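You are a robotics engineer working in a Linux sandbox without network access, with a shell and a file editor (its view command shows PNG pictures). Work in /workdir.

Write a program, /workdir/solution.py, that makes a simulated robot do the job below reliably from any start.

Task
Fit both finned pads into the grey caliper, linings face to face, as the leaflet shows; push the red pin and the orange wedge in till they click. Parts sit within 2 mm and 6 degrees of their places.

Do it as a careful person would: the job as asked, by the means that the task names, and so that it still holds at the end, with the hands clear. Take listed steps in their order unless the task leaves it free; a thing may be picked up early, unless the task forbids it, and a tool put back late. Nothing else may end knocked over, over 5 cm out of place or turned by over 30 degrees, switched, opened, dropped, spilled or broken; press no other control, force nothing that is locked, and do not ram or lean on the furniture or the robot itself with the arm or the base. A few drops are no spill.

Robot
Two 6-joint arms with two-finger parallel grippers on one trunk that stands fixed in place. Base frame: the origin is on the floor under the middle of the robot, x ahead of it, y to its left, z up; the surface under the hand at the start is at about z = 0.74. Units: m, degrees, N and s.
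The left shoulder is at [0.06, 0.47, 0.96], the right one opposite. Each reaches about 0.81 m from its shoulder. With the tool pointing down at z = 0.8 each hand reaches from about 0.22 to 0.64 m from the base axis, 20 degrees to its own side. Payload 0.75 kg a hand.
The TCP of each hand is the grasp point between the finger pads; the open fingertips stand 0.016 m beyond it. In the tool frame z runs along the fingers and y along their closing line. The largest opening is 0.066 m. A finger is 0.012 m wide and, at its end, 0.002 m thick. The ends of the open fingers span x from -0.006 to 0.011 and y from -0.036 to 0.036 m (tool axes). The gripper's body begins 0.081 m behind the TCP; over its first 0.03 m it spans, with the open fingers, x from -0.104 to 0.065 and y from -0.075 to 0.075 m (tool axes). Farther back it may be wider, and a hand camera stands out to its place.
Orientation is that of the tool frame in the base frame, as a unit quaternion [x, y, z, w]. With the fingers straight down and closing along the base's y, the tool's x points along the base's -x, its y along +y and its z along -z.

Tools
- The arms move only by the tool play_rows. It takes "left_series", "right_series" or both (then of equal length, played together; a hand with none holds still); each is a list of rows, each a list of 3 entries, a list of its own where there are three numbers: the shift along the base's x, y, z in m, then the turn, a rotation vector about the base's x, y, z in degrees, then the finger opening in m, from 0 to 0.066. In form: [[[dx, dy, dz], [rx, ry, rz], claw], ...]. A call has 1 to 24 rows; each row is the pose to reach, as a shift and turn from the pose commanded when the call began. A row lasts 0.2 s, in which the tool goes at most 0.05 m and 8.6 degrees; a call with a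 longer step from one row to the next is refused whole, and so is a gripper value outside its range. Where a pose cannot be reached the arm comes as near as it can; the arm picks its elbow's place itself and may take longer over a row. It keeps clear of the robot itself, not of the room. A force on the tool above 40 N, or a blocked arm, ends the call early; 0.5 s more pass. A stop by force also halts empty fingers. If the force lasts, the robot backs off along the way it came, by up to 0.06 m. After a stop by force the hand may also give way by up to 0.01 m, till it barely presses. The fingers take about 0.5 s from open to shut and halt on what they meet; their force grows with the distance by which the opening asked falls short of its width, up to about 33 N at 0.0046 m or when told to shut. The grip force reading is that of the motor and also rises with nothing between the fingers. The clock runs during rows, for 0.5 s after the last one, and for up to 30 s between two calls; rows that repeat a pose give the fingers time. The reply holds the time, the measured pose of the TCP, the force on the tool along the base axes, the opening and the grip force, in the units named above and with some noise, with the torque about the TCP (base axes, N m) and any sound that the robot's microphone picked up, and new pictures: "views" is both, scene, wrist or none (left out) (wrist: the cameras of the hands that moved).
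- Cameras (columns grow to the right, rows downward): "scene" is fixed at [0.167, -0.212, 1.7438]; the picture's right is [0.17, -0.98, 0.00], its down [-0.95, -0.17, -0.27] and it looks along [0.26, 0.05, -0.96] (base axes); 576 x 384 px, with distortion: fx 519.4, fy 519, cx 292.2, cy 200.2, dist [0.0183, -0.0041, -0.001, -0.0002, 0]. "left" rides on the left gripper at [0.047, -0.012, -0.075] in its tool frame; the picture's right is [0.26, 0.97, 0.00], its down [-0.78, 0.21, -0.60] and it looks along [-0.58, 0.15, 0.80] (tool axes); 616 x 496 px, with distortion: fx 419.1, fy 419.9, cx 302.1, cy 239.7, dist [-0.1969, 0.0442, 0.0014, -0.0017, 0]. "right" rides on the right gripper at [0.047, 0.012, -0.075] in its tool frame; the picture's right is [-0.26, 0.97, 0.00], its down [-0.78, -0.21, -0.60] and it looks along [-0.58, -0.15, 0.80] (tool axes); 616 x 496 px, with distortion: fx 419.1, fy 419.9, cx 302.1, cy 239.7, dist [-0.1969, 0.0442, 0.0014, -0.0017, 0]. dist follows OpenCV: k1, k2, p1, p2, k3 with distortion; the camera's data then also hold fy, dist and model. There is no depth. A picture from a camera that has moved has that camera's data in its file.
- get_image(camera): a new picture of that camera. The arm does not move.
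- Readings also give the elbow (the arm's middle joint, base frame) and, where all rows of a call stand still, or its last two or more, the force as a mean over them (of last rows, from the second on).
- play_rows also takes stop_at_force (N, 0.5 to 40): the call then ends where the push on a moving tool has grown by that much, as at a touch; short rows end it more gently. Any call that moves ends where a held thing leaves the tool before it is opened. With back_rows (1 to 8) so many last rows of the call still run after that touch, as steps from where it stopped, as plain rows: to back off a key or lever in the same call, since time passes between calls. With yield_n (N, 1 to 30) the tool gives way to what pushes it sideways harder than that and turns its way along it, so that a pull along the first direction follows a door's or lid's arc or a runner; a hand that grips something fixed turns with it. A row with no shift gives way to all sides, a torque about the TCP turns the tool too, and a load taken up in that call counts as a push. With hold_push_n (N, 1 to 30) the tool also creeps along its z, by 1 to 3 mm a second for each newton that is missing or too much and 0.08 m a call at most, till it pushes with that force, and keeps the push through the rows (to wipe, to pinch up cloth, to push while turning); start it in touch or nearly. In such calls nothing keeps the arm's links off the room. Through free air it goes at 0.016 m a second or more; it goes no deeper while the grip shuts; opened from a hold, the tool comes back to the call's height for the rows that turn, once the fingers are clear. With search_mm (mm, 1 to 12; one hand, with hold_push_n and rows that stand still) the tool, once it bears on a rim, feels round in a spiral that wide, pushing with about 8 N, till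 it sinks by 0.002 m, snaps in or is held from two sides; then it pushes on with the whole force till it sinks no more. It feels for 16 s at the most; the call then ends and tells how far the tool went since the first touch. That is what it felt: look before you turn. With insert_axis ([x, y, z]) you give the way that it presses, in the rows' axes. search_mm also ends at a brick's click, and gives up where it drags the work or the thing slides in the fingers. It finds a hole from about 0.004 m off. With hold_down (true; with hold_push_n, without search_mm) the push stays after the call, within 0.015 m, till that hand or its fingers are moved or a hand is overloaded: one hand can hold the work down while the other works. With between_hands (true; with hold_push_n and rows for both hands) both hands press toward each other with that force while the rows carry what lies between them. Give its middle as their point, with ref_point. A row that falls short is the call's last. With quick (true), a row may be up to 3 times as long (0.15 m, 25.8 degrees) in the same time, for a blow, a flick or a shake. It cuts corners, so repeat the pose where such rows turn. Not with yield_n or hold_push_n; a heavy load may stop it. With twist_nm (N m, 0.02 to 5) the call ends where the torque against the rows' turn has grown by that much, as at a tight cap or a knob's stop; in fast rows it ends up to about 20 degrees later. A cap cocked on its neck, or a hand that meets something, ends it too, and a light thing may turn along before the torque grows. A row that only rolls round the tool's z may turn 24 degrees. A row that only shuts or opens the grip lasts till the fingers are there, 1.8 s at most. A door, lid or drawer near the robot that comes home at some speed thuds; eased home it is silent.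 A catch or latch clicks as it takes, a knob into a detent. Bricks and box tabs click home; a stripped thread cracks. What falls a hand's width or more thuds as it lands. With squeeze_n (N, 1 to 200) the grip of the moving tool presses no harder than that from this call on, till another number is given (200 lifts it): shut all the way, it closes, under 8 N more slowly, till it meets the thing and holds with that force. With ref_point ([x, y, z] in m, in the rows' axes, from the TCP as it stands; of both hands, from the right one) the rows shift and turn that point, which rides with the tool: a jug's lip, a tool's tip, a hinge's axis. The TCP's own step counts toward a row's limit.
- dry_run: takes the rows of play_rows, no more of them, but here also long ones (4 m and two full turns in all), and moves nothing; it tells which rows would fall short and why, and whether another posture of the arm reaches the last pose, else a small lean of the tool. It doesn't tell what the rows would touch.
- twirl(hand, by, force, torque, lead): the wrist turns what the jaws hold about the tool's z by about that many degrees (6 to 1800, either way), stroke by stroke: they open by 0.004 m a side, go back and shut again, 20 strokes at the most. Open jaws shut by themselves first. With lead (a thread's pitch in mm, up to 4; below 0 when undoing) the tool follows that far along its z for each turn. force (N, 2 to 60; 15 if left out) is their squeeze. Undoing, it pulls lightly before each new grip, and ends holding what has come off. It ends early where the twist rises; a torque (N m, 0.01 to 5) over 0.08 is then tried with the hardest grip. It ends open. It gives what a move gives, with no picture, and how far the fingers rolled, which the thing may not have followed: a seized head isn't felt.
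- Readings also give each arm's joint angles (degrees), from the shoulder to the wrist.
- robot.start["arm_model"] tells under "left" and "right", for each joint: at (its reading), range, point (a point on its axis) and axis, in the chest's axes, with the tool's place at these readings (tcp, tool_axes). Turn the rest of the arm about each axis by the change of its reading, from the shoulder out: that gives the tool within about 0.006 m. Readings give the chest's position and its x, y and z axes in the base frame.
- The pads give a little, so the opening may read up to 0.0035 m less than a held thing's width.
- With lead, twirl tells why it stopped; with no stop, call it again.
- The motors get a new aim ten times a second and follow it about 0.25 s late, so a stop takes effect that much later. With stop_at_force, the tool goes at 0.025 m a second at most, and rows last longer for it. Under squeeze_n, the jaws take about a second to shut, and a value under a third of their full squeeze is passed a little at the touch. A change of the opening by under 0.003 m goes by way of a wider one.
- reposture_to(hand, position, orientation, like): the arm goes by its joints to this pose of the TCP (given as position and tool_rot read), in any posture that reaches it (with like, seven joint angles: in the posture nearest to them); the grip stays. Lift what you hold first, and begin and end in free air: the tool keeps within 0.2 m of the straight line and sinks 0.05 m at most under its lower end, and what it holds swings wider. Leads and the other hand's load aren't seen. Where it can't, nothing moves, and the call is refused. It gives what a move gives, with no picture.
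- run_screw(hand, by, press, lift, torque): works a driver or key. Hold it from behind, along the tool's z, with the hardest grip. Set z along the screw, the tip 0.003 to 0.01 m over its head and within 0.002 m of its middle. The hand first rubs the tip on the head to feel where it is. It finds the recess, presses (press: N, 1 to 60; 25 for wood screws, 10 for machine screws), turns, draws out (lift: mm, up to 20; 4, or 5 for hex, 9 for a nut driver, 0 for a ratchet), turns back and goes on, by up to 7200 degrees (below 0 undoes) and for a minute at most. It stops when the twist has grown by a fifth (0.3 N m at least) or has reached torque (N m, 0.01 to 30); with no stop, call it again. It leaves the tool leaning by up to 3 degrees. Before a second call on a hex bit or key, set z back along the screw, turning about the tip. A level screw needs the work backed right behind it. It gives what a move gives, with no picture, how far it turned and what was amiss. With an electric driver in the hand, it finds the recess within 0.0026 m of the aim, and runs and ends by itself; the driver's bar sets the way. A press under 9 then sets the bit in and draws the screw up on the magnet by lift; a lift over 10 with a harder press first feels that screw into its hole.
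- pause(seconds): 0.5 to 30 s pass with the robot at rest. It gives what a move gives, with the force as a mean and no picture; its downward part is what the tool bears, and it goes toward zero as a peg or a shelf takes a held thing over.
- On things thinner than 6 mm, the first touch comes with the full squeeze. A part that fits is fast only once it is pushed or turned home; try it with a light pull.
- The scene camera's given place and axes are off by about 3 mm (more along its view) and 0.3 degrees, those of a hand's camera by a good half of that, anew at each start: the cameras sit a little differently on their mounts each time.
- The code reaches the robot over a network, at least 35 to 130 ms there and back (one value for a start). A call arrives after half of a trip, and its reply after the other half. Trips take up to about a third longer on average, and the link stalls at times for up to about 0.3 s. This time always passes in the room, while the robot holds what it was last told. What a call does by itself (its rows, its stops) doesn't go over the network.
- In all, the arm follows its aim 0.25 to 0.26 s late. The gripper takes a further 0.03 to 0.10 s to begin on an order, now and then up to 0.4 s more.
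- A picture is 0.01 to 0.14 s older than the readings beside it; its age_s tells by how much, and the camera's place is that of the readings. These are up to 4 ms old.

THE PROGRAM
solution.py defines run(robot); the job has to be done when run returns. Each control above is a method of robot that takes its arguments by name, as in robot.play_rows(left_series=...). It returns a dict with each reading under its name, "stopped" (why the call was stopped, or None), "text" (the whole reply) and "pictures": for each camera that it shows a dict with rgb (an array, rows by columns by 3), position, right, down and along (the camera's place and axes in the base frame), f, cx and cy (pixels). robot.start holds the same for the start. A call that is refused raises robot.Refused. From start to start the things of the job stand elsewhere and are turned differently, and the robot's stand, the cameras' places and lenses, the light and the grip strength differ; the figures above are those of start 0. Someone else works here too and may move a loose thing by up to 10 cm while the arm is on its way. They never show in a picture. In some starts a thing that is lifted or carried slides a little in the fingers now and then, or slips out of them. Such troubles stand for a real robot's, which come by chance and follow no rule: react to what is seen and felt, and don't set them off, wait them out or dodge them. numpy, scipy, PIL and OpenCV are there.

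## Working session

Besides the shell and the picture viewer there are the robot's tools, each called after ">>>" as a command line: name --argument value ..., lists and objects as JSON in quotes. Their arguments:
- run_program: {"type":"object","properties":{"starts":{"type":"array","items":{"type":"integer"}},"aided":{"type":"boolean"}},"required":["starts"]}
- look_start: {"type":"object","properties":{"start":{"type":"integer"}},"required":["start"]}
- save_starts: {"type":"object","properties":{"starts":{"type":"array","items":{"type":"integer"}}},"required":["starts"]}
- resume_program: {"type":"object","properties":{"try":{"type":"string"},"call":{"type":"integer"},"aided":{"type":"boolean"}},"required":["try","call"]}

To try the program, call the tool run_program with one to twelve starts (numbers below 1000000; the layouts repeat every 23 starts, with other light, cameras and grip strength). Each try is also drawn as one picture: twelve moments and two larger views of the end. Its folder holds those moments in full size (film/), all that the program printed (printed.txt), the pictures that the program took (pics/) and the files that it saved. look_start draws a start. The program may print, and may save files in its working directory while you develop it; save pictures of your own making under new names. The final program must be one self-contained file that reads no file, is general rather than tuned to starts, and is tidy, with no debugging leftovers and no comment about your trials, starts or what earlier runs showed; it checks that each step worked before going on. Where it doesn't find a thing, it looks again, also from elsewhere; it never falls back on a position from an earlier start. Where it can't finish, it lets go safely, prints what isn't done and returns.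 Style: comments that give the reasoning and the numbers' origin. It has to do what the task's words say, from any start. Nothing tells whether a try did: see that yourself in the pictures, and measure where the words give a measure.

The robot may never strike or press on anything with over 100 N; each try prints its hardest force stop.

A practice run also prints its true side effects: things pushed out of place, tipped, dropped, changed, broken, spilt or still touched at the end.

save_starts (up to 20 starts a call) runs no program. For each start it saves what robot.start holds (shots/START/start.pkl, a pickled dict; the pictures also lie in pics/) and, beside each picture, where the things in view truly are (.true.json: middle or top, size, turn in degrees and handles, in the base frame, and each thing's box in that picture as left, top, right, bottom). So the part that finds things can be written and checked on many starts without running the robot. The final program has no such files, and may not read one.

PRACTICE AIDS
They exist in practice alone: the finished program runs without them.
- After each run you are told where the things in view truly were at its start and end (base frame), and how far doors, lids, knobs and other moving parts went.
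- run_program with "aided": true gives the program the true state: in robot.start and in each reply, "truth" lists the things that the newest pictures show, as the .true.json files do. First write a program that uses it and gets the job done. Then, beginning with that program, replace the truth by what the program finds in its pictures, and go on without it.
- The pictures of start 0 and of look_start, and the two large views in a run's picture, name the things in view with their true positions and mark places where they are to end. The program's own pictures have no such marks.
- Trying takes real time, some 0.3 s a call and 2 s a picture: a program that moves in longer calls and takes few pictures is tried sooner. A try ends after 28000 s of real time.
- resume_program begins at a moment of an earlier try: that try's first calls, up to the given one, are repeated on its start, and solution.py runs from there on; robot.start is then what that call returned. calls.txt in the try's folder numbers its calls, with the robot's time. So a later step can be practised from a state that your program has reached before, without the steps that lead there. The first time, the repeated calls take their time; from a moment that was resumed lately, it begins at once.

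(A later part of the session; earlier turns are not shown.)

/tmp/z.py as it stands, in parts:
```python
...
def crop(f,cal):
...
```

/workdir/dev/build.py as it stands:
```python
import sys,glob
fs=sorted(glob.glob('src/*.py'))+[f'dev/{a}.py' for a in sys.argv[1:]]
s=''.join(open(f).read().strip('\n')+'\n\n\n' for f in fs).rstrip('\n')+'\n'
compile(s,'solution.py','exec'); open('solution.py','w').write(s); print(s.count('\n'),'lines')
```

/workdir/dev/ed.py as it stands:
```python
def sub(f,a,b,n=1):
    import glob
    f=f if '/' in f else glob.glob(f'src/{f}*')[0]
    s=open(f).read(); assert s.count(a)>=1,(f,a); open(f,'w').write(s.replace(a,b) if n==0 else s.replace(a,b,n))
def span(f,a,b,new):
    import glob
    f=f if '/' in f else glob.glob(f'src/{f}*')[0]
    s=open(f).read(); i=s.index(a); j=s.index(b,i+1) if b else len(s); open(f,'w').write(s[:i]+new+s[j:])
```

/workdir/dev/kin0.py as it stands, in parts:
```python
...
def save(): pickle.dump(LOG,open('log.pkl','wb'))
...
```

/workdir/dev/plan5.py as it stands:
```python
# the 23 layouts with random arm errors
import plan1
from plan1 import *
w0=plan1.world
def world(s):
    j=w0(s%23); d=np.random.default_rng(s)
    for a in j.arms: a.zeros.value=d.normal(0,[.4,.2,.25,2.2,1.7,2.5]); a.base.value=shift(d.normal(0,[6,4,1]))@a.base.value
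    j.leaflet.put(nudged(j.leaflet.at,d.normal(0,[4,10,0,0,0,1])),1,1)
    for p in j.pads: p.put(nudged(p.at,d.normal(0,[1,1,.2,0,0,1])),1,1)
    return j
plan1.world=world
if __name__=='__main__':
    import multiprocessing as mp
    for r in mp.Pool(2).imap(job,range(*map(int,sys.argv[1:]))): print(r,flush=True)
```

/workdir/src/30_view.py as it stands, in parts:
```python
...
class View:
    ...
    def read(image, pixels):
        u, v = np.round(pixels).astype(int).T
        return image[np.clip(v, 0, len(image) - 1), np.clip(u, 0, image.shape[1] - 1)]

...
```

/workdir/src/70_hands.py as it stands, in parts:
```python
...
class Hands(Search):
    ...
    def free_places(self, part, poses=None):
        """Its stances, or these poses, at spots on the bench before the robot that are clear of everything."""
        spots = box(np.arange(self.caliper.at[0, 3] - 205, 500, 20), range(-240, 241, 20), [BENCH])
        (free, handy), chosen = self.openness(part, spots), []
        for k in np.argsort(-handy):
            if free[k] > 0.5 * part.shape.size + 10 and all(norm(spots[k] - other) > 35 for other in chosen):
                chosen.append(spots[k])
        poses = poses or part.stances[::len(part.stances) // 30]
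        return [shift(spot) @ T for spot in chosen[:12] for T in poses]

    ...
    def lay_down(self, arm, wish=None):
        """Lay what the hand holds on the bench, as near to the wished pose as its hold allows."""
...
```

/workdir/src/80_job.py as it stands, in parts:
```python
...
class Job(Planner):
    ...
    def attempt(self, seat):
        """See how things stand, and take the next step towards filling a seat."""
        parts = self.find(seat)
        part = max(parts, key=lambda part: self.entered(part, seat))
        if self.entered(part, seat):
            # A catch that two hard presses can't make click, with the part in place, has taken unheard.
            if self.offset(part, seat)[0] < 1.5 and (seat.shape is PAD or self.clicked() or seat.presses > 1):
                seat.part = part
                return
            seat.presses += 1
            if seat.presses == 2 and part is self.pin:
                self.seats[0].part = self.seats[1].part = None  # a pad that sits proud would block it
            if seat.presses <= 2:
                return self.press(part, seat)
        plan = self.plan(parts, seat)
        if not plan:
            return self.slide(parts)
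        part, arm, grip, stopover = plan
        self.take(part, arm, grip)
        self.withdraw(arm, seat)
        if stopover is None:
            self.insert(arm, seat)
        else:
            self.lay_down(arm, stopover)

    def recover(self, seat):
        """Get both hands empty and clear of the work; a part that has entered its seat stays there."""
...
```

```bash
cd /workdir && time python3 dev/l22.py 6
```

```text
22 zeros [-0.3  0.1  0.3  4.7  1.5  4. ] 
   direct inf (lean 20) 76:16.0 -96:inf -22:inf 22:inf -> l28/106 put [295.   0.] yaw 0 tilt 76 
   direct inf (lean 20) 76:12.1 -96:inf -22:inf 22:12.1 -> r28/76 put [295.   0.] yaw 0 tilt 76 
   direct inf (lean 20) 76:12.1 -96:inf -22:inf 22:12.1 -> r28/76 put [295.   0.] yaw 0 tilt 76 
   direct inf (lean 20) 76:12.1 -96:inf -22:inf 22:12.1 -> r28/76 put [295.   0.] yaw 0 tilt 76
45 zeros [ 0.2 -0.  -0.2 -1.5 -0.4 -2.5] 
   direct inf (lean 20) 76:17.6 -96:inf -22:inf 22:inf -> l28/106 put [295.   0.] yaw 0 tilt 76 
   direct inf (lean 20) 76:12.1 -96:inf -22:5.2 22:12.1 -> r28/46 put [295. 140.] yaw 180 tilt -22 
   direct 0.3 (lean 76) -> l28/60
68 zeros [ 0.3  0.1 -0.5  3.1  1.2  1.7] 
   direct inf (lean 20) 76:17.1 -96:inf -22:inf 22:inf -> l28/106 put [295.   0.] yaw 0 tilt 76 
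   direct inf (lean 20) 76:12.1 -96:inf -22:3.9 22:12.1 -> r28/46 put [415.  60.] yaw 100 tilt -22 
   direct 0.5 (lean 76) -> l28/68
91 zeros [-0.2  0.1  0.2  0.2  2.4 -2.1] 
   direct inf (lean 20) 76:15.8 -96:inf -22:inf 22:inf -> l28/106 put [295.   0.] yaw 0 tilt 76 
   direct inf (lean 20) 76:12.1 -96:inf -22:3.8 22:12.1 -> r28/46 put [415.  60.] yaw 100 tilt -22 
   direct 0.5 (lean 76) -> l28/68
114 zeros [-0.3 -0.1  0.   1.9  0.7 -2. ] 
   direct inf (lean 20) 76:17.9 -96:inf -22:inf 22:inf -> l28/106 put [295.   0.] yaw 0 tilt 76 
   direct inf (lean 20) 76:12.1 -96:inf -22:3.9 22:12.1 -> r28/46 put [415.  60.] yaw 100 tilt -22 
   direct 0.5 (lean 76) -> l28/68
137 zeros [ 0.8  0.3 -0.3 -0.8 -0.1  2.4] 
   direct inf (lean 20) 76:16.3 -96:inf -22:inf 22:inf -> l28/106 put [295.   0.] yaw 0 tilt 76 
   direct inf (lean 20) 76:12.1 -96:inf -22:inf 22:12.1 -> r28/76 put [295.   0.] yaw 0 tilt 76 
   direct inf (lean 20) 76:12.1 -96:inf -22:inf 22:12.1 -> r28/76 put [295.   0.] yaw 0 tilt 76 
   direct inf (lean 20) 76:12.1 -96:inf -22:inf 22:12.1 -> r28/76 put [295.   0.] yaw 0 tilt 76
real	0m26.941s
user	0m44.908s
sys	0m0.116s
```

```bash
cd /workdir && sed -n 140,281p src/50_arm.py; python3 - <<'EOF'
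exec(open('dev/ed.py').read())
sub('70','for spot in chosen[:12] for T in poses]','for spot in chosen[:24] for T in poses]')
EOF
time python3 dev/l22.py 14
```

```text
            self.sounds += re.findall("click|snap|pop", heard)

    def tool(self, q):
        return self.base.value @ forward(q + self.zeros.value) @ self.slack.value

    @property
    def at(self):
        return self.tool(self.q)

    @property
    def bodies(self):
        return hand_bodies(self.at, self.width)

    def angles(self, T):
        """The readings at which the tool truly is at T."""
        return backward(inv(self.base.value) @ T @ inv(self.slack.value)) - self.zeros.value

    def nearest(self, T):
        return np.clip(self.angles(T), JOINTS_LOW, JOINTS_HIGH)

    def solve(self, T):
        q = self.angles(T)
        return q if allowed(q) else None

    def strain(self, q):
        """How awkward a posture is: near a straight elbow or wrist, the end of a joint or an earlier failure."""
        low, high = np.array([-90, -50, 58, -115, 25, -160]), np.array([90, 60, 150, 115, 108, 160])
        failures = sum(max(2 - norm(q - failed) / 8, 0) for failed in self.failed)
        return norm((q - np.clip(q, low, high)) / 10) ** 2 + failures

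    def cost(self, T):
        q = self.solve(T)
        return np.inf if q is None else self.strain(q)

    def _play(self, commands, **options):
        """Send joint commands as rows of at most 50 mm and 8.6 degrees, under half a turn to a call."""
        commands = [c for a, b in zip([self.command] + commands, commands) for c in between(a, b, 45, 8)]
        while commands:
            batch, commands = commands[:21], commands[21:]
            steps = [gap(forward(c), forward(self.command)) for c in batch]
            rows = [[(s[:3] / 1000).tolist(), s[3:].tolist(), self.opening / 1000] for s in steps]
            try:
                reply = self.robot.play_rows(**{self.name + "_series": rows}, **options)
            except self.robot.Refused as refusal:
                raise Trouble(f"a move of the {self.name} arm was refused: {refusal}")
            self._note(reply)
            self.command = batch[-1]
            if reply["stopped"] or "out of reach" in reply["text"]:
                self.assign(self._aim(self.q, 0))
                raise Stopped(str(reply["stopped"] or f"the {self.name} arm fell short").split(";")[0])
        return reply

    def assign(self, command):
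        """Rows count from a command that no reading shows; a move to a given pose makes it known."""
        T = shift(self.shoulder) @ forward(command)
        try:
            reply = self.robot.reposture_to(hand=self.name, position=(T[:3, 3] / 1000).tolist(),
                                            orientation=Rotation.from_matrix(T[:3, :3]).as_quat().tolist())
            self._note(reply)
            self.command = self.q if reply["stopped"] else command
        except self.robot.Refused:
            self.command = self.q  # off by no more than the lag, which the next moves correct

    def _aim(self, q, way):
        """The command that takes each joint to q going this way (-1..1); 0 holds it at rest."""
        middle, half = dead_band(q)
        return q + middle + way * half + (self.lag[0] * (1 - way) + self.lag[1] * (1 + way)) / 2

    def follow(self, path, force=None):
        """Go through these postures, pushing with a force; with none, what is missed corrects the lag."""
        before = self.q
        least = 0.1 / np.maximum(np.linalg.norm(jacobian(before)[:3], axis=0), 1)
        needed = np.abs(np.array(path) - before).max(0) > least
        path = [np.where(needed, q, before) for q in path]
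        ways = np.sign(np.diff([before] + path, axis=0))
        # Crossing the dead bands first makes the joints set off together.
        taut = ways[0] * np.maximum(1 - 0.25 / dead_band(before)[1], 0)
        steps = [(before, taut)] * 2 + [*zip(path, ways), (path[-1], ways[-1])]
        self._play([self._aim(q, way) + (0 if force is None else yielding(q, force)) for q, way in steps])
        miss = (path[-1] - self.q) * needed
        if force is None:
            self.lag += np.clip(miss, -0.5, 0.5) * [0.3 - 0.06 * ways[-1], 0.3 + 0.06 * ways[-1]]

    def line(self, T, pace, solve):
        """Postures along the straight way to T, so many mm apart."""
        step = gap(T, self.at)
        count = int(max(norm(step[:3]), 2 * norm(step[3:])) / pace) + 1
        return [solve(nudged(self.at, step * (k + 1) / count)) for k in range(count)]

    def glide(self, T, pace=6, force=None):
        """Go straight to T; such corrections may use up most of the margins that plans keep."""
        path = self.line(T, pace, self.angles)
        if not all(allowed(q, 3) for q in path):
            raise Trouble(f"the {self.name} arm does not reach {T[:3, 3].round()}")
        self.follow(path, force)

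    def settle(self, T, within=0.8):
        """Go to T and correct until the readings agree; each move lands about 0.5 mm astray."""
        for _ in range(7):
            miss = gap(T, self.at)
            if norm(miss[:3] / within) < 1 and norm(miss[3:]) < 1:
                break
            self.glide(T, min(norm(miss) / 2.5, 6))

    def rest(self, rows=1, **options):
        """Hold still with the commands in the middle of the dead bands, where nothing creeps."""
        return self._play([self._aim(self.q, 0)] * rows, **options)

    def grip(self, opening):
        """Three rows cover the gripper's delay and its half second of travel."""
        self.opening = opening
        self.rest(3)

    def camera(self, q):
        return self.tool(q) @ self.mount

    def picture(self):
        view = View(self.rest(views="wrist")["pictures"][self.name])
        view.arm, view.q, view.width = self, self.q, self.width
        view.screens = self.other.bodies
        return view

    def take_up(self, view):
        """Make a view ready for the filter; the farther the arm has gone, the newer its slack."""
        view.at = self.camera(view.q)
        view.block(finger_solids(view.width), self.tool(view.q), 4)
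        moved = min(np.abs(view.q - self.last_seen).max() / 20, 1)
        self.belief.loosen(self.slack, spread(0.13, 0.035) * moved)
        self.last_seen = view.q
        return view

    def find_mount(self, views):
        """The camera sits a few mm off its nominal place; the open fingers in its pictures tell how."""
        fingers = Shape([(place(inv(self.mount), points), tone) for points, tone in finger_solids(WIDE)[:2]], 1.0)
        steps = []
        for view in views:
            view.at = pose()
            fits = fits_near(view, fingers, pose(), spread(2.5, 0.15), [])
            steps.append(gap(max(fits, key=lambda fit: fit.merit).at, pose()))
        self.mount = self.mount @ inv(nudged(pose(), np.median(steps, axis=0)))


22 zeros [-0.3  0.1  0.3  4.7  1.5  4. ] 
   direct inf (lean 20) 76:16.0 -96:inf -22:inf 22:inf -> l28/106 put [295.   0.] yaw 0 tilt 76 
   direct inf (lean 20) 76:12.1 -96:inf -22:3.8 22:12.1 -> r28/46 put [335. 200.] yaw 180 tilt -22 
   direct 0.3 (lean 76) -> l28/60
45 zeros [ 0.2 -0.  -0.2 -1.5 -0.4 -2.5] 
   direct inf (lean 20) 76:17.6 -96:inf -22:inf 22:inf -> l28/106 put [295.   0.] yaw 0 tilt 76 
   direct inf (lean 20) 76:12.1 -96:inf -22:3.5 22:12.1 -> r28/46 put [335. 200.] yaw 180 tilt -22 
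   direct 0.3 (lean 76) -> l28/60
68 zeros [ 0.3  0.1 -0.5  3.1  1.2  1.7] 
   direct inf (lean 20) 76:17.1 -96:inf -22:inf 22:inf -> l28/106 put [295.   0.] yaw 0 tilt 76 
   direct inf (lean 20) 76:12.1 -96:inf -22:3.8 22:12.1 -> r28/46 put [335. 200.] yaw 180 tilt -22 
   direct 0.3 (lean 76) -> l28/60
91 zeros [-0.2  0.1  0.2  0.2  2.4 -2.1] 
   direct inf (lean 20) 76:15.8 -96:inf -22:inf 22:inf -> l28/106 put [295.   0.] yaw 0 tilt 76 
   direct inf (lean 20) 76:12.1 -96:inf -22:3.7 22:12.1 -> r28/46 put [335. 200.] yaw 180 tilt -22 
   direct 0.3 (lean 76) -> l28/60
114 zeros [-0.3 -0.1  0.   1.9  0.7 -2. ] 
   direct inf (lean 20) 76:17.9 -96:inf -22:inf 22:inf -> l28/106 put [295.   0.] yaw 0 tilt 76 
   direct inf (lean 20) 76:12.1 -96:inf -22:3.8 22:12.1 -> r28/46 put [295. 220.] yaw 180 tilt -22 
   direct 0.3 (lean 76) -> l28/60
137 zeros [ 0.8  0.3 -0.3 -0.8 -0.1  2.4] 
   direct inf (lean 20) 76:16.3 -96:inf -22:inf 22:inf -> l28/106 put [295.   0.] yaw 0 tilt 76 
   direct inf (lean 20) 76:12.1 -96:inf -22:3.6 22:12.1 -> r28/46 put [295. 220.] yaw 180 tilt -22 
   direct 0.3 (lean 76) -> l28/60
160 zeros [ 0.1  0.1 -0.   0.3  0.2  1.4] 
   direct inf (lean 20) 76:15.4 -96:inf -22:inf 22:inf -> l28/106 put [295.   0.] yaw 0 tilt 76 
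   direct inf (lean 20) 76:12.1 -96:inf -22:3.6 22:12.1 -> r28/46 put [335. 200.] yaw 180 tilt -22 
   direct 0.3 (lean 76) -> l28/60
183 zeros [ 0.1  0.2 -0.3  0.2 -1.3 -0.1] 
   direct inf (lean 20) 76:15.4 -96:inf -22:inf 22:inf -> l28/106 put [295.   0.] yaw 0 tilt 76 
   direct inf (lean 20) 76:12.1 -96:inf -22:3.2 22:12.1 -> r28/46 put [375. 120.] yaw 120 tilt -22 
   direct 0.3 (lean 76) -> l28/60
206 zeros [ 0.5 -0.1 -0.2 -0.8  1.   2. ] 
   direct inf (lean 20) 76:18.4 -96:inf -22:inf 22:inf -> l28/106 put [295.   0.] yaw 0 tilt 76 
   direct inf (lean 20) 76:12.1 -96:inf -22:3.7 22:12.1 -> r28/46 put [415.  60.] yaw 100 tilt -22 
   direct 0.5 (lean 76) -> l28/68
229 zeros [-0.6  0.  -0.2  3.   0.4  0.2] 
   direct inf (lean 20) 76:15.7 -96:inf -22:inf 22:inf -> l36/96 put [295.   0.] yaw 0 tilt 76 
   direct inf (lean 20) 76:12.1 -96:inf -22:3.6 22:12.1 -> r28/46 put [295. 220.] yaw 180 tilt -22 
   direct 0.3 (lean 76) -> l28/60
252 zeros [ 0.1 -0.1 -0.1  1.9 -1.7  0.6] 
   direct inf (lean 20) 76:16.6 -96:inf -22:inf 22:inf -> l28/106 put [295.   0.] yaw 0 tilt 76 
   direct inf (lean 20) 76:12.1 -96:inf -22:3.5 22:12.1 -> r28/46 put [335. 200.] yaw 180 tilt -22 
   direct 0.3 (lean 76) -> l28/60
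275 zeros [ 0.4  0.1  0.8  3.  -0.1  1.3] 
   direct inf (lean 20) 76:15.6 -96:inf -22:inf 22:inf -> l28/106 put [295.   0.] yaw 0 tilt 76 
   direct inf (lean 20) 76:12.1 -96:inf -22:3.6 22:12.1 -> r28/46 put [335. 200.] yaw 180 tilt -22 
   direct 0.3 (lean 76) -> l28/60
298 zeros [ 0.2  0.4 -0.4 -1.  -0.2  2.4] 
   direct inf (lean 20) 76:15.4 -96:inf -22:inf 22:inf -> l28/106 put [295.   0.] yaw 0 tilt 76 
   direct inf (lean 20) 76:12.1 -96:inf -22:3.6 22:12.1 -> r28/46 put [335. 200.] yaw 180 tilt -22 
   direct 0.3 (lean 76) -> l28/60
321 zeros [-0.3  0.1 -0.  -0.4  0.5  0.3] 
   direct inf (lean 20) 76:15.8 -96:inf -22:inf 22:inf -> l28/106 put [295.   0.] yaw 0 tilt 76 
   direct inf (lean 20) 76:12.1 -96:inf -22:6.8 22:12.1 -> r28/47 put [375. 160.] yaw 140 tilt -22 
   direct 0.3 (lean 76) -> l28/60
real	0m47.484s
user	1m30.631s
sys	0m0.140s
```

```bash
cd /workdir && python3 - <<'EOF'
exec(open('dev/ed.py').read())
sub('80','''            self.lay_down(arm, stopover)
''','''            self.lay_down(arm, stopover)
            arm.failed.append(arm.q)  # should it take another stopover, that one is to differ
''')
EOF
grep -n "chosen\[:" src/70_hands.py; grep -n "another stopover" src/80_job.py; time python3 dev/plan5.py 0 23
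```

```text
142:        return [shift(spot) @ T for spot in chosen[:24] for T in poses]
332:            arm.failed.append(arm.q)  # should it take another stopover, that one is to differ
 0 [500. -70.] l28/68(3.0 2.7)s0.4 | r28/52/6(0.0 1.3) | . | r28/42 | 24s
 1 [450.  80.] l28/60 | r28/60(0.2 0.2) | . | r28/50 | 2s
 2 [450. -20.] l28/52(0.0 0.1) | r28/68/6(1.7 0.0) | r8/40/-12(0.0 1.0) | r28/42(0.5 0.0) | 2s
 3 [450. -70.] l28/61/11(0.1 1.1) | l40/76(0.0 0.3)>r28/60 | . | r28/42 | 9s
 4 [450.  30.] l28/68(0.4 0.0) | r28/86(0.0 1.7)>r28/52 | . | r28/34s0.2 | 14s
 5 [450. -70.] l28/60 | l28/96(0.2 0.0)>r28/60 | . | r28/34(0.0 0.6) | 8s
 6 [450.  80.] l28/60 | l40/76(0.0 0.3)>r28/60 | . | r28/50>r28/58(0.0 1.5) | 21s
 7 [450. -70.] l28/60 | r28/60 | . | r28/42 | 2s
 8 [450.  30.] l28/44 | r28/76(1.4 0.8) | . | r28/42 | 2s
 9 [450.  80.] l36/76(0.0 0.2)>l28/44 | r28/60(2.1 0.0) | r8/40/-12(0.1 1.0) | r28/50(1.3 0.0) | 16s
10 [ 500. -120.] r28/46>FLIP>r28/76 | DRAGr[-107.    0.] r28/60(0.0 0.4) | . | r28/42 | 13s
11 [500.  80.] l28/44 | r28/60s2.3 | r8/45(0.0 0.9)s0.1 | l28/27/6(0.0 0.5) | 2s
12 [450. -20.] l28/60 | l36/76>r28/60 | . | r28/42 | 11s
13 [500.  80.] l28/68(0.1 1.6) | l28/76>r28/68s0.1 | r8/47/-23(0.0 0.9)s0.2 | l28/30/16(2.6 0.0) | 10s
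14 [450. -20.] l28/60 | r28/86>r28/60 | . | r28/26 | 11s
15 [450. -20.] r28/76>l28/44 | r28/96(0.0 0.5)>r28/60 | . | r28/42 | 28s
16 [ 500. -120.] l28/46(0.2 0.0)>FLIP>r28/52(0.0 1.0) | r28/60(0.0 4.1) | r8/45(0.0 0.9) | r28/42 | 10s
17 [450.  80.] l28/52(1.1 0.4) | r28/84 | r8/45(0.0 0.9) | r28/50s0.1 | 2s
18 [ 450. -120.] r28/76>l28/68s0.1 | r36/76(0.0 0.4)>r28/60 | . | r28/42 | 25s
19 [450.  80.] l28/68 | l40/76(0.0 0.3)>r28/60 | r8/47/-11(0.0 0.7) | r28/50(0.3 0.0) | 5s
20 [ 450. -120.] l28/68s0.4 | r28/60 | r8/31(0.0 1.2) | r28/26 | 2s
21 [450.  80.] l28/44 | r28/52(0.2 0.0) | r8/40/-12(0.3 1.0) | r28/50/-6(1.1 0.5)s0.1 | 2s
22 [500. 130.] l28/44(0.2 0.0) | l28/106/-8(0.0 2.0)>r28/46(0.5 0.3)>FLIP>l28/60(0.0 0.5) | r8/45(0.0 0.9)s1.0 | l28/26 | 6s
real	1m53.938s
user	3m43.941s
sys	0m0.174s
```

```bash
cd /workdir && python3 dev/build.py && md5sum solution.py && wc -l solution.py && awk 'length>120' solution.py | wc -l && python3 -c "import ast;ast.parse(open('solution.py').read())" && (python3 -m pyflakes solution.py 2>/dev/null; true) && grep -n -i -E "pickle|open\(|truth|debug|trial|start [0-9]|imwrite|\.save" solution.py; rm -rf keep/src050; cp -r src keep/src050; cp solution.py keep/solution_050.py; df -h /workdir | tail -1; free -m | head -2
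```

```text
2041 lines
e74cf3b0940b44d44f1b9d794cc77037  solution.py
2041 solution.py
0
/dev/vda        252G   13G   69G  16% /
               total        used        free      shared  buff/cache   available
Mem:            3984         372        3531          13         331        3612
```

>>> run_program --starts '[361,362,363,364,365,366,367,368]'

```text
start 361: the program ran to its end; ended at 635 s after 249 calls; force stops 0; side effects: none; picture: runs/050_start361/film.png
truly, at the start (base frame, m): finned pad middle [0.386, -0.058, 0.743], turned 130.0 degrees; finned pad middle [0.565, -0.248, 0.743], turned -143.0 degrees; pad pin middle [0.43, -0.228, 0.766], turned -14.0 degrees; transport wedge middle [0.49, -0.264, 0.779], turned -118.0 degrees; pad board middle [0.45, 0.015, 0.752], turned -90.0 degrees; chain box middle [0.375, -0.43, 0.754], turned -2.0 degrees; cleat box middle [0.36, -0.51, 0.753], turned 3.0 degrees; address label middle [0.54, -0.49, 0.815], turned -90.0 degrees; sealant bottle middle [0.335, -0.585, 0.777], turned -90.0 degrees; bar end stopper middle [0.4, 0.242, 0.768], turned -90.0 degrees; pin board middle [0.459, -0.247, 0.754], turned -118.0 degrees; rim tape roll middle [0.42, -0.585, 0.753], turned -90.0 degrees; label feeder middle [0.566, -0.49, 0.777], turned -90.0 degrees; lock collar middle [0.4, 0.303, 0.772], turned 2.0 degrees
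truly, at the end (base frame, m): finned pad middle [0.5, -0.127, 0.834], turned -90.0 degrees; finned pad middle [0.5, -0.113, 0.835], turned 90.0 degrees; pad pin middle [0.5, -0.127, 0.837], turned -1.0 degrees; transport wedge middle [0.5, -0.12, 0.847], turned -89.0 degrees; lock collar middle [0.4, 0.303, 0.772], turned 2.0 degrees; flanged grip middle [0.4, 0.397, 0.772], turned -3.0 degrees; bar end stopper middle [0.4, 0.242, 0.768], turned -90.0 degrees; chain box middle [0.375, -0.43, 0.754], turned -2.0 degrees; right grip rest middle [0.4, 0.36, 0.756], turned -90.0 degrees; cleat box middle [0.36, -0.51, 0.753], turned 3.0 degrees; pin board middle [0.46, -0.249, 0.754], turned -118.0 degrees; address label middle [0.54, -0.49, 0.815], turned -90.0 degrees; sealant bottle middle [0.335, -0.585, 0.777], turned -90.0 degrees; rim tape roll middle [0.42, -0.585, 0.753], turned -90.0 degrees; label feeder middle [0.566, -0.49, 0.777], turned -90.0 degrees
truly, parts that move: shipping carton left top flap turns from 90 (shut) to 0 (open) degrees: 0 at the start, 0 to 0 on the way, 0 at the end; shipping carton left wall turns from 90 (shut) to 0 (open) degrees: 2 at the start, 2 to 2 on the way, 2 at the end
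Both pads, the pin and the wedge are fitted.

start 362: the program ran to its end; ended at 604 s after 253 calls; force stops 0; side effects: none; picture: runs/050_start362/film.png
truly, at the start (base frame, m): finned pad middle [0.469, 0.155, 0.743], turned 149.0 degrees; finned pad middle [0.456, -0.157, 0.743], turned -68.0 degrees; pad pin middle [0.329, -0.028, 0.766], turned 12.0 degrees; transport wedge middle [0.399, -0.035, 0.779], turned -92.0 degrees; pad board middle [0.399, 0.215, 0.752], turned -90.0 degrees; pin board middle [0.364, -0.033, 0.754], turned -92.0 degrees; chain box middle [0.325, -0.23, 0.754], turned -2.0 degrees; address label middle [0.49, -0.29, 0.815], turned -90.0 degrees; cleat box middle [0.31, -0.31, 0.753], turned 3.0 degrees; brake leaflet middle [0.641, 0.212, 0.873], turned -78.0 degrees; label feeder middle [0.516, -0.29, 0.777], turned -90.0 degrees; bar end stopper middle [0.35, 0.442, 0.768], turned -90.0 degrees; sealant bottle middle [0.285, -0.385, 0.777], turned -90.0 degrees; rim tape roll middle [0.37, -0.385, 0.753], turned -90.0 degrees; lock collar middle [0.35, 0.503, 0.772], turned 2.0 degrees
truly, at the end (base frame, m): finned pad middle [0.45, 0.073, 0.834], turned -90.0 degrees; finned pad middle [0.45, 0.087, 0.834], turned 90.0 degrees; pad pin middle [0.45, 0.073, 0.837], turned 0.0 degrees; transport wedge middle [0.45, 0.08, 0.847], turned -90.0 degrees; sealant bottle middle [0.285, -0.385, 0.777], turned -90.0 degrees; cleat box middle [0.31, -0.31, 0.753], turned 3.0 degrees; rim tape roll middle [0.37, -0.385, 0.753], turned -90.0 degrees; address label middle [0.49, -0.29, 0.815], turned -90.0 degrees; chain box middle [0.325, -0.23, 0.754], turned -2.0 degrees; pad board middle [0.399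, 0.215, 0.752], turned -90.0 degrees; label feeder middle [0.516, -0.29, 0.777], turned -90.0 degrees; shipping carton left bottom flap middle [0.328, -0.535, 0.748], turned to 0.0 degrees (shut 90.0, open 0.0); shipping carton left wall middle [0.415, -0.535, 0.748], turned to 2.0 degrees (shut 90.0, open 0.0); right grip rest middle [0.35, 0.56, 0.756], turned -90.0 degrees; shipping carton front bottom flap middle [0.324, -0.565, 0.742], turned to 0.0 degrees (shut 90.0, open 0.0); shipping carton middle [0.415, -0.565, 0.742], turned -90.0 degrees
truly, parts that move: shipping carton left bottom flap turns from 90 (shut) to 0 (open) degrees: 0 at the start, 0 to 0 on the way, 0 at the end; shipping carton left wall turns from 90 (shut) to 0 (open) degrees: 2 at the start, 2 to 2 on the way, 2 at the end; shipping carton front bottom flap turns from 90 (shut) to 0 (open) degrees: 0 at the start, 0 to 0 on the way, 0 at the end; shipping carton left top flap turns from 90 (shut) to 0 (open) degrees: 0 at the start, 0 to 0 on the way, 0 at the end
Both pads, the pin and the wedge are fitted.

start 363: the program ran to its end; ended at 875 s after 375 calls; force stops 0; side effects: none; picture: runs/050_start363/film.png
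truly, at the start (base frame, m): finned pad middle [0.332, -0.14, 0.743], turned -167.0 degrees; finned pad middle [0.388, -0.024, 0.75], turned 137.0 degrees; pad pin middle [0.335, -0.299, 0.766], turned 27.0 degrees; transport wedge middle [0.404, -0.287, 0.779], turned -77.0 degrees; pad board middle [0.354, 0.034, 0.752], turned -82.0 degrees; address label middle [0.49, -0.49, 0.815], turned -90.0 degrees; label feeder middle [0.516, -0.49, 0.777], turned -90.0 degrees; chain box middle [0.325, -0.43, 0.754], turned -2.0 degrees; bar end stopper middle [0.35, 0.242, 0.768], turned -90.0 degrees; cleat box middle [0.31, -0.51, 0.753], turned 3.0 degrees; rim tape roll middle [0.37, -0.585, 0.753], turned -90.0 degrees; sealant bottle middle [0.285, -0.585, 0.777], turned -90.0 degrees; pin board middle [0.37, -0.294, 0.754], turned -77.0 degrees; lock collar middle [0.35, 0.303, 0.772], turned 2.0 degrees; brake leaflet middle [0.631, -0.182, 0.873], turned -101.0 degrees; right grip rest middle [0.35, 0.36, 0.756], turned -90.0 degrees
truly, at the end (base frame, m): finned pad middle [0.45, -0.127, 0.834], turned -89.0 degrees; finned pad middle [0.45, -0.113, 0.834], turned 90.0 degrees; pad pin middle [0.45, -0.127, 0.836], turned 0.0 degrees; transport wedge middle [0.45, -0.12, 0.847], turned 91.0 degrees; chain box middle [0.325, -0.43, 0.754], turned -2.0 degrees; pin board middle [0.371, -0.294, 0.754], turned -77.0 degrees; address label middle [0.49, -0.49, 0.815], turned -90.0 degrees; cleat box middle [0.31, -0.51, 0.753], turned 3.0 degrees; sealant bottle middle [0.285, -0.585, 0.777], turned -90.0 degrees; label feeder middle [0.516, -0.49, 0.777], turned -90.0 degrees; rim tape roll middle [0.37, -0.585, 0.753], turned -90.0 degrees; brake leaflet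 middle [0.631, -0.182, 0.873], turned -101.0 degrees; pad board middle [0.354, 0.034, 0.752], turned -82.0 degrees
truly, parts that move: shipping carton left bottom flap turns from 90 (shut) to 0 (open) degrees: 0 at the start, 0 to 0 on the way, 0 at the end; shipping carton left wall turns from 90 (shut) to 0 (open) degrees: 2 at the start, 2 to 2 on the way, 2 at the end; shipping carton front bottom flap turns from 90 (shut) to 0 (open) degrees: 0 at the start, 0 to 0 on the way, 0 at the end; shipping carton left top flap turns from 90 (shut) to 0 (open) degrees: 0 at the start, 0 to 0 on the way, 0 at the end
Both pads, the pin and the wedge are fitted.

start 364: the program ran to its end; ended at 595 s after 250 calls; force stops 0; side effects: none; picture: runs/050_start364/film.png
truly, at the start (base frame, m): finned pad middle [0.3, 0.168, 0.743], turned 112.0 degrees; finned pad middle [0.495, 0.204, 0.743], turned 104.0 degrees; pad pin middle [0.341, -0.012, 0.766], turned -6.0 degrees; transport wedge middle [0.406, -0.039, 0.779], turned -110.0 degrees; pin board middle [0.373, -0.027, 0.754], turned -110.0 degrees; chain box middle [0.325, -0.23, 0.754], turned -2.0 degrees; pad board middle [0.423, 0.242, 0.752], turned -73.0 degrees; cleat box middle [0.31, -0.31, 0.753], turned 3.0 degrees; address label middle [0.49, -0.29, 0.815], turned -90.0 degrees; brake leaflet middle [0.624, 0.183, 0.873], turned -88.0 degrees; sealant bottle middle [0.285, -0.385, 0.777], turned -90.0 degrees; label feeder middle [0.516, -0.29, 0.777], turned -90.0 degrees; bar end stopper middle [0.35, 0.442, 0.768], turned -90.0 degrees; rim tape roll middle [0.37, -0.385, 0.753], turned -90.0 degrees
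truly, at the end (base frame, m): finned pad middle [0.45, 0.073, 0.834], turned -90.0 degrees; finned pad middle [0.45, 0.087, 0.834], turned 90.0 degrees; pad pin middle [0.45, 0.073, 0.836], turned 0.0 degrees; transport wedge middle [0.45, 0.08, 0.847], turned -89.0 degrees; sealant bottle middle [0.285, -0.385, 0.777], turned -90.0 degrees; cleat box middle [0.31, -0.31, 0.753], turned 3.0 degrees; bar end stopper middle [0.35, 0.442, 0.768], turned -90.0 degrees; rim tape roll middle [0.37, -0.385, 0.753], turned -90.0 degrees; address label middle [0.49, -0.29, 0.815], turned -90.0 degrees; chain box middle [0.325, -0.23, 0.754], turned -2.0 degrees; pad board middle [0.423, 0.242, 0.752], turned -73.0 degrees; label feeder middle [0.516, -0.29, 0.777], turned -90.0 degrees; shipping carton left bottom flap middle [0.328, -0.535, 0.748], turned to 0.0 degrees (shut 90.0, open 0.0); right grip rest middle [0.35, 0.56, 0.756], turned -90.0 degrees; shipping carton left wall middle [0.415, -0.535, 0.748], turned to 2.0 degrees (shut 90.0, open 0.0); shipping carton front bottom flap middle [0.324, -0.565, 0.742], turned to 0.0 degrees (shut 90.0, open 0.0)
truly, parts that move: shipping carton left bottom flap turns from 90 (shut) to 0 (open) degrees: 0 at the start, 0 to 0 on the way, 0 at the end; shipping carton left wall turns from 90 (shut) to 0 (open) degrees: 2 at the start, 2 to 2 on the way, 2 at the end; shipping carton left top flap turns from 90 (shut) to 0 (open) degrees: 0 at the start, 0 to 0 on the way, 0 at the end; shipping carton front top flap turns from 90 (shut) to 0 (open) degrees: 0 at the start, 0 to 0 on the way, 0 at the end; shipping carton front bottom flap turns from 90 (shut) to 0 (open) degrees: 0 at the start, 0 to 0 on the way, 0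 at the end
Both pads, the pin and the wedge are fitted.

start 365: the program ran to its end; ended at 521 s after 227 calls; force stops 0; side effects: none; picture: runs/050_start365/film.png
truly, at the start (base frame, m): finned pad middle [0.322, -0.01, 0.743], turned 125.0 degrees; finned pad middle [0.314, -0.085, 0.743], turned 148.0 degrees; pad pin middle [0.42, -0.275, 0.766], turned 15.0 degrees; transport wedge middle [0.49, -0.278, 0.779], turned -89.0 degrees; pad board middle [0.4, 0.015, 0.752], turned -90.0 degrees; address label middle [0.49, -0.49, 0.815], turned -90.0 degrees; chain box middle [0.325, -0.43, 0.754], turned -2.0 degrees; label feeder middle [0.516, -0.49, 0.777], turned -90.0 degrees; bar end stopper middle [0.35, 0.242, 0.768], turned -90.0 degrees; cleat box middle [0.31, -0.51, 0.753], turned 3.0 degrees; sealant bottle middle [0.285, -0.585, 0.777], turned -90.0 degrees; rim tape roll middle [0.37, -0.585, 0.753], turned -90.0 degrees; pin board middle [0.455, -0.278, 0.754], turned -89.0 degrees; brake leaflet middle [0.655, -0.072, 0.873], turned -85.0 degrees; lock collar middle [0.35, 0.303, 0.772], turned 2.0 degrees; right grip rest middle [0.35, 0.36, 0.756], turned -90.0 degrees
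truly, at the end (base frame, m): finned pad middle [0.45, -0.127, 0.834], turned -90.0 degrees; finned pad middle [0.45, -0.113, 0.835], turned 90.0 degrees; pad pin middle [0.45, -0.127, 0.837], turned -179.0 degrees; transport wedge middle [0.45, -0.12, 0.847], turned -89.0 degrees; lock collar middle [0.35, 0.303, 0.772], turned 2.0 degrees; flanged grip middle [0.35, 0.397, 0.772], turned -3.0 degrees; bar end stopper middle [0.35, 0.242, 0.768], turned -90.0 degrees; right grip rest middle [0.35, 0.36, 0.756], turned -90.0 degrees; chain box middle [0.325, -0.43, 0.754], turned -2.0 degrees; address label middle [0.49, -0.49, 0.815], turned -90.0 degrees; cleat box middle [0.31, -0.51, 0.753], turned 3.0 degrees; pin board middle [0.455, -0.278, 0.754], turned -89.0 degrees; sealant bottle middle [0.285, -0.585, 0.777], turned -90.0 degrees; label feeder middle [0.516, -0.49, 0.777], turned -90.0 degrees; rim tape roll middle [0.37, -0.585, 0.753], turned -90.0 degrees; pad board middle [0.4, 0.015, 0.752], turned -90.0 degrees
truly, parts that move: shipping carton left top flap turns from 90 (shut) to 0 (open) degrees: 0 at the start, 0 to 0 on the way, 0 at the end
Both pads, the pin and the wedge are fitted.

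start 366: the program ran to its end; ended at 555 s after 242 calls; force stops 0; side effects: none; picture: runs/050_start366/film.png
truly, at the start (base frame, m): finned pad middle [0.36, 0.046, 0.743], turned 156.0 degrees; finned pad middle [0.528, -0.078, 0.743], turned -85.0 degrees; pad pin middle [0.312, -0.056, 0.766], turned -15.0 degrees; transport wedge middle [0.371, -0.093, 0.779], turned -119.0 degrees; pin board middle [0.341, -0.076, 0.754], turned -119.0 degrees; chain box middle [0.325, -0.23, 0.754], turned -2.0 degrees; pad board middle [0.4, 0.215, 0.752], turned -90.0 degrees; address label middle [0.49, -0.29, 0.815], turned -90.0 degrees; cleat box middle [0.31, -0.31, 0.753], turned 3.0 degrees; label feeder middle [0.516, -0.29, 0.777], turned -90.0 degrees; sealant bottle middle [0.285, -0.385, 0.777], turned -90.0 degrees; rim tape roll middle [0.37, -0.385, 0.753], turned -90.0 degrees; brake leaflet middle [0.668, 0.095, 0.873], turned -91.0 degrees; bar end stopper middle [0.35, 0.442, 0.768], turned -90.0 degrees; lock collar middle [0.35, 0.503, 0.772], turned 2.0 degrees
truly, at the end (base frame, m): finned pad middle [0.45, 0.073, 0.834], turned -90.0 degrees; finned pad middle [0.45, 0.087, 0.834], turned 90.0 degrees; pad pin middle [0.45, 0.072, 0.837], turned 0.0 degrees; transport wedge middle [0.45, 0.08, 0.847], turned -90.0 degrees; sealant bottle middle [0.285, -0.385, 0.777], turned -90.0 degrees; cleat box middle [0.31, -0.31, 0.753], turned 3.0 degrees; bar end stopper middle [0.35, 0.442, 0.768], turned -90.0 degrees; rim tape roll middle [0.37, -0.385, 0.753], turned -90.0 degrees; address label middle [0.49, -0.29, 0.815], turned -90.0 degrees; chain box middle [0.325, -0.23, 0.754], turned -2.0 degrees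; lock collar middle [0.35, 0.503, 0.772], turned 2.0 degrees; pad board middle [0.4, 0.215, 0.752], turned -90.0 degrees; label feeder middle [0.516, -0.29, 0.777], turned -90.0 degrees; shipping carton left bottom flap middle [0.328, -0.535, 0.748], turned to 0.0 degrees (shut 90.0, open 0.0); right grip rest middle [0.35, 0.56, 0.756], turned -90.0 degrees; shipping carton left wall middle [0.415, -0.535, 0.748], turned to 2.0 degrees (shut 90.0, open 0.0)
truly, parts that move: shipping carton left bottom flap turns from 90 (shut) to 0 (open) degrees: 0 at the start, 0 to 0 on the way, 0 at the end; shipping carton left wall turns from 90 (shut) to 0 (open) degrees: 2 at the start, 2 to 2 on the way, 2 at the end; shipping carton front bottom flap turns from 90 (shut) to 0 (open) degrees: 0 at the start, 0 to 0 on the way, 0 at the end; shipping carton left top flap turns from 90 (shut) to 0 (open) degrees: 0 at the start, 0 to 0 on the way, 0 at the end; shipping carton front top flap turns from 90 (shut) to 0 (open) degrees: 0 at the start, 0 to 0 on the way, 0 at the end
Both pads, the pin and the wedge are fitted.

start 367: the program ran to its end; ended at 652 s after 272 calls; force stops 0; side effects: none; picture: runs/050_start367/film.png
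truly, at the start (base frame, m): finned pad middle [0.364, 0.289, 0.743], turned -8.0 degrees; finned pad middle [0.521, 0.193, 0.743], turned -46.0 degrees; pad pin middle [0.362, -0.026, 0.766], turned 12.0 degrees; transport wedge middle [0.432, -0.033, 0.779], turned -92.0 degrees; chain box middle [0.375, -0.18, 0.754], turned -2.0 degrees; pin board middle [0.397, -0.031, 0.754], turned -92.0 degrees; cleat box middle [0.36, -0.26, 0.753], turned 3.0 degrees; address label middle [0.54, -0.24, 0.815], turned -90.0 degrees; pad board middle [0.45, 0.265, 0.752], turned -90.0 degrees; sealant bottle middle [0.335, -0.335, 0.777], turned -90.0 degrees; label feeder middle [0.566, -0.24, 0.777], turned -90.0 degrees; rim tape roll middle [0.42, -0.335, 0.753], turned -90.0 degrees; bar end stopper middle [0.4, 0.492, 0.768], turned -90.0 degrees; lock collar middle [0.4, 0.553, 0.772], turned 2.0 degrees
truly, at the end (base frame, m): finned pad middle [0.5, 0.123, 0.834], turned -90.0 degrees; finned pad middle [0.5, 0.137, 0.834], turned 90.0 degrees; pad pin middle [0.5, 0.123, 0.837], turned 0.0 degrees; transport wedge middle [0.5, 0.13, 0.847], turned -91.0 degrees; sealant bottle middle [0.335, -0.335, 0.777], turned -90.0 degrees; cleat box middle [0.36, -0.26, 0.753], turned 3.0 degrees; rim tape roll middle [0.42, -0.335, 0.753], turned -90.0 degrees; shipping carton left bottom flap middle [0.378, -0.485, 0.748], turned to 0.0 degrees (shut 90.0, open 0.0); pad board middle [0.45, 0.265, 0.752], turned -90.0 degrees; chain box middle [0.375, -0.18, 0.754], turned -2.0 degrees; address label middle [0.54, -0.24, 0.815], turned -90.0 degrees; shipping carton front bottom flap middle [0.374, -0.515, 0.742], turned to 0.0 degrees (shut 90.0, open 0.0); lock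 collar middle [0.4, 0.553, 0.772], turned 2.0 degrees; shipping carton left wall middle [0.465, -0.485, 0.748], turned to 2.0 degrees (shut 90.0, open 0.0); shipping carton middle [0.465, -0.515, 0.742], turned -90.0 degrees; label feeder middle [0.566, -0.24, 0.777], turned -90.0 degrees
truly, parts that move: shipping carton left bottom flap turns from 90 (shut) to 0 (open) degrees: 0 at the start, 0 to 0 on the way, 0 at the end; shipping carton front bottom flap turns from 90 (shut) to 0 (open) degrees: 0 at the start, 0 to 0 on the way, 0 at the end; shipping carton left wall turns from 90 (shut) to 0 (open) degrees: 2 at the start, 2 to 2 on the way, 2 at the end; shipping carton left top flap turns from 90 (shut) to 0 (open) degrees: 0 at the start, 0 to 0 on the way, 0 at the end; shipping carton front top flap turns from 90 (shut) to 0 (open) degrees: 0 at the start, 0 to 0 on the way, 0 at the end
Both pads, the pin and the wedge are fitted.

start 368: the program ran to its end; ended at 587 s after 244 calls; force stops 0; side effects: none; picture: runs/050_start368/film.png
truly, at the start (base frame, m): finned pad middle [0.412, -0.123, 0.743], turned -56.0 degrees; finned pad middle [0.401, -0.014, 0.749], turned 179.0 degrees; pad pin middle [0.407, -0.224, 0.766], turned -5.0 degrees; transport wedge middle [0.471, -0.252, 0.779], turned -109.0 degrees; pad board middle [0.342, -0.01, 0.752], turned -91.0 degrees; pin board middle [0.439, -0.239, 0.754], turned -109.0 degrees; bar end stopper middle [0.4, 0.292, 0.768], turned -90.0 degrees; brake leaflet middle [0.689, -0.052, 0.873], turned -95.0 degrees; chain box middle [0.375, -0.38, 0.754], turned -2.0 degrees; lock collar middle [0.4, 0.353, 0.772], turned 2.0 degrees
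truly, at the end (base frame, m): finned pad middle [0.5, -0.063, 0.835], turned 90.0 degrees; finned pad middle [0.5, -0.077, 0.834], turned -90.0 degrees; pad pin middle [0.5, -0.078, 0.837], turned -180.0 degrees; transport wedge middle [0.5, -0.07, 0.847], turned -90.0 degrees; lock collar middle [0.4, 0.353, 0.772], turned 2.0 degrees; chain box middle [0.375, -0.38, 0.754], turned -2.0 degrees; flanged grip middle [0.4, 0.447, 0.772], turned -3.0 degrees; cleat box middle [0.36, -0.46, 0.753], turned 3.0 degrees; right grip rest middle [0.4, 0.41, 0.756], turned -90.0 degrees; sealant bottle middle [0.335, -0.535, 0.777], turned -90.0 degrees; pin board middle [0.437, -0.239, 0.754], turned -110.0 degrees; address label middle [0.54, -0.44, 0.815], turned -90.0 degrees; rim tape roll middle [0.42, -0.535, 0.753], turned -90.0 degrees; label feeder middle [0.566, -0.44, 0.777], turned -90.0 degrees; pad board middle [0.342, -0.01, 0.752], turned -91.0 degrees
truly, parts that move: shipping carton left bottom flap turns from 90 (shut) to 0 (open) degrees: 0 at the start, 0 to 0 on the way, 0 at the end; shipping carton left wall turns from 90 (shut) to 0 (open) degrees: 2 at the start, 2 to 2 on the way, 2 at the end; shipping carton left top flap turns from 90 (shut) to 0 (open) degrees: 0 at the start, 0 to 0 on the way, 0 at the end
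Both pads, the pin and the wedge are fitted.
```

```bash
cd /workdir && md5sum solution.py && for s in 361 362 363 364 365 366 367 368; do echo "$s: $(cat runs/050_start$s/printed.txt | tr '\n' ' ')"; done; ls runs/050_start368; head -3 runs/050_start368/calls.txt; grep -c -i -E "click|snap" runs/050_start36*/calls.txt
```

```text
e74cf3b0940b44d44f1b9d794cc77037  solution.py
361: Both pads, the pin and the wedge are fitted. 
362: Both pads, the pin and the wedge are fitted. 
363: Both pads, the pin and the wedge are fitted. 
364: Both pads, the pin and the wedge are fitted. 
365: Both pads, the pin and the wedge are fitted. 
366: Both pads, the pin and the wedge are fitted. 
367: Both pads, the pin and the wedge are fitted. 
368: Both pads, the pin and the wedge are fitted. 
calls.txt
film
film.png
pics
printed.txt
solution.py
1 1.5 s reposture_to
2 3.8 s reposture_to
3 5.8 s play_rows
runs/050_start361/calls.txt:0
runs/050_start362/calls.txt:0
runs/050_start363/calls.txt:0
runs/050_start364/calls.txt:0
runs/050_start365/calls.txt:0
runs/050_start366/calls.txt:0
runs/050_start367/calls.txt:0
runs/050_start368/calls.txt:0
```

View /workdir/runs/050_start368/film.png

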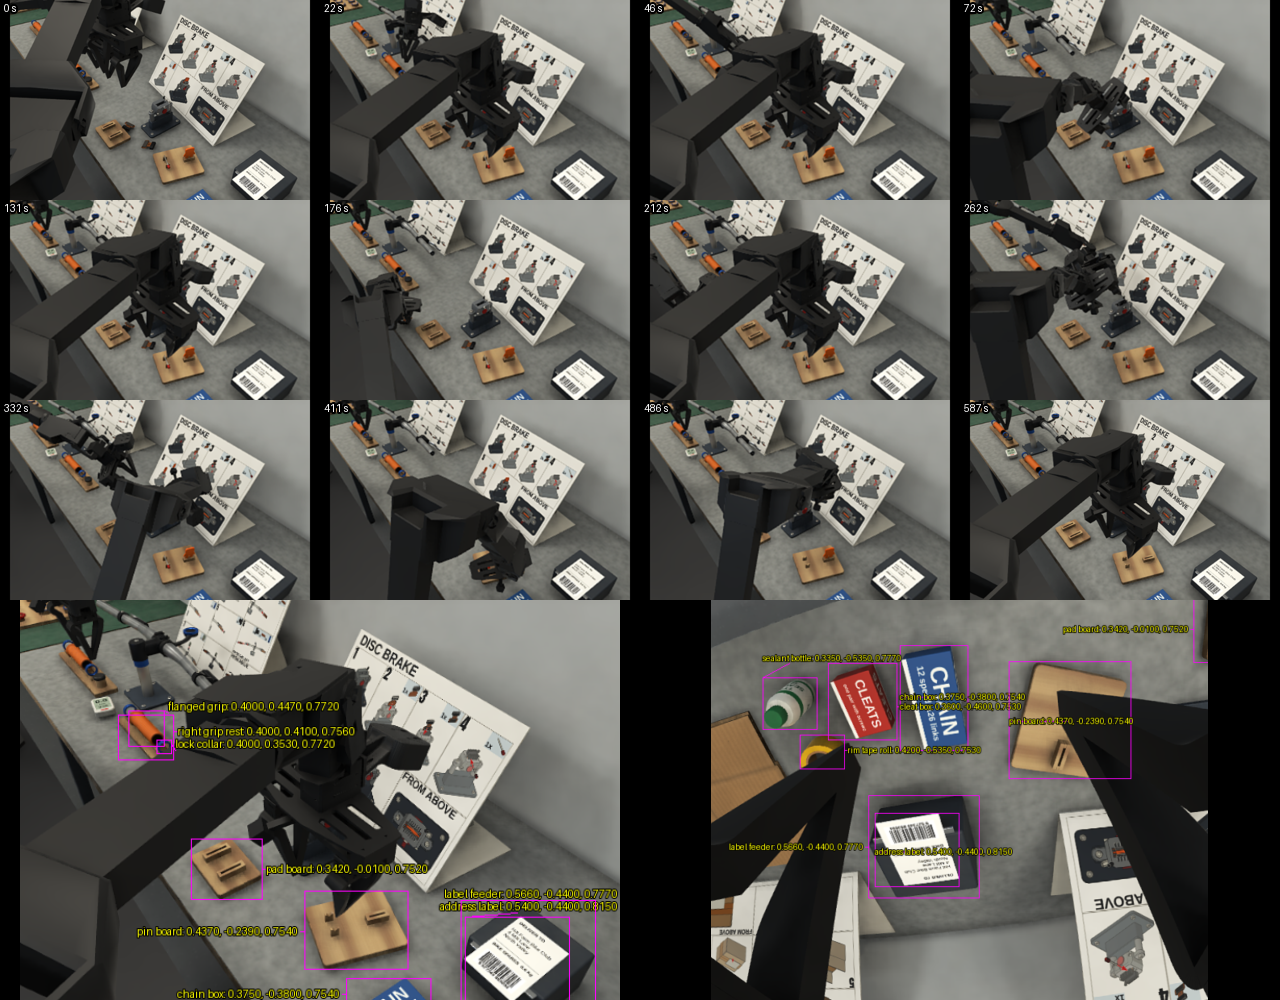

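```bash
cd /workdir && cat > dev/lastpics.py <<'EOF'
import sys,glob
from PIL import Image,ImageDraw
run=sys.argv[1]; ds=sorted(glob.glob(f'runs/{run}_start*')); W,H=330,280
im=Image.new('RGB',(4*W,H*((2*len(ds)+3)//4)))
for i,d in enumerate(ds):
    for k,f in enumerate(sorted(glob.glob(d+'/pics/*.png'))[-2:]):
        p=Image.open(f).crop((140,40,470,320)); ImageDraw.Draw(p).text((3,3),d[-3:],fill='yellow'); n=2*i+k; im.paste(p,(n%4*W,n//4*H))
im.save(f'v/last{run}.png')
EOF
python3 dev/lastpics.py 050
```

```text
(no output)
```

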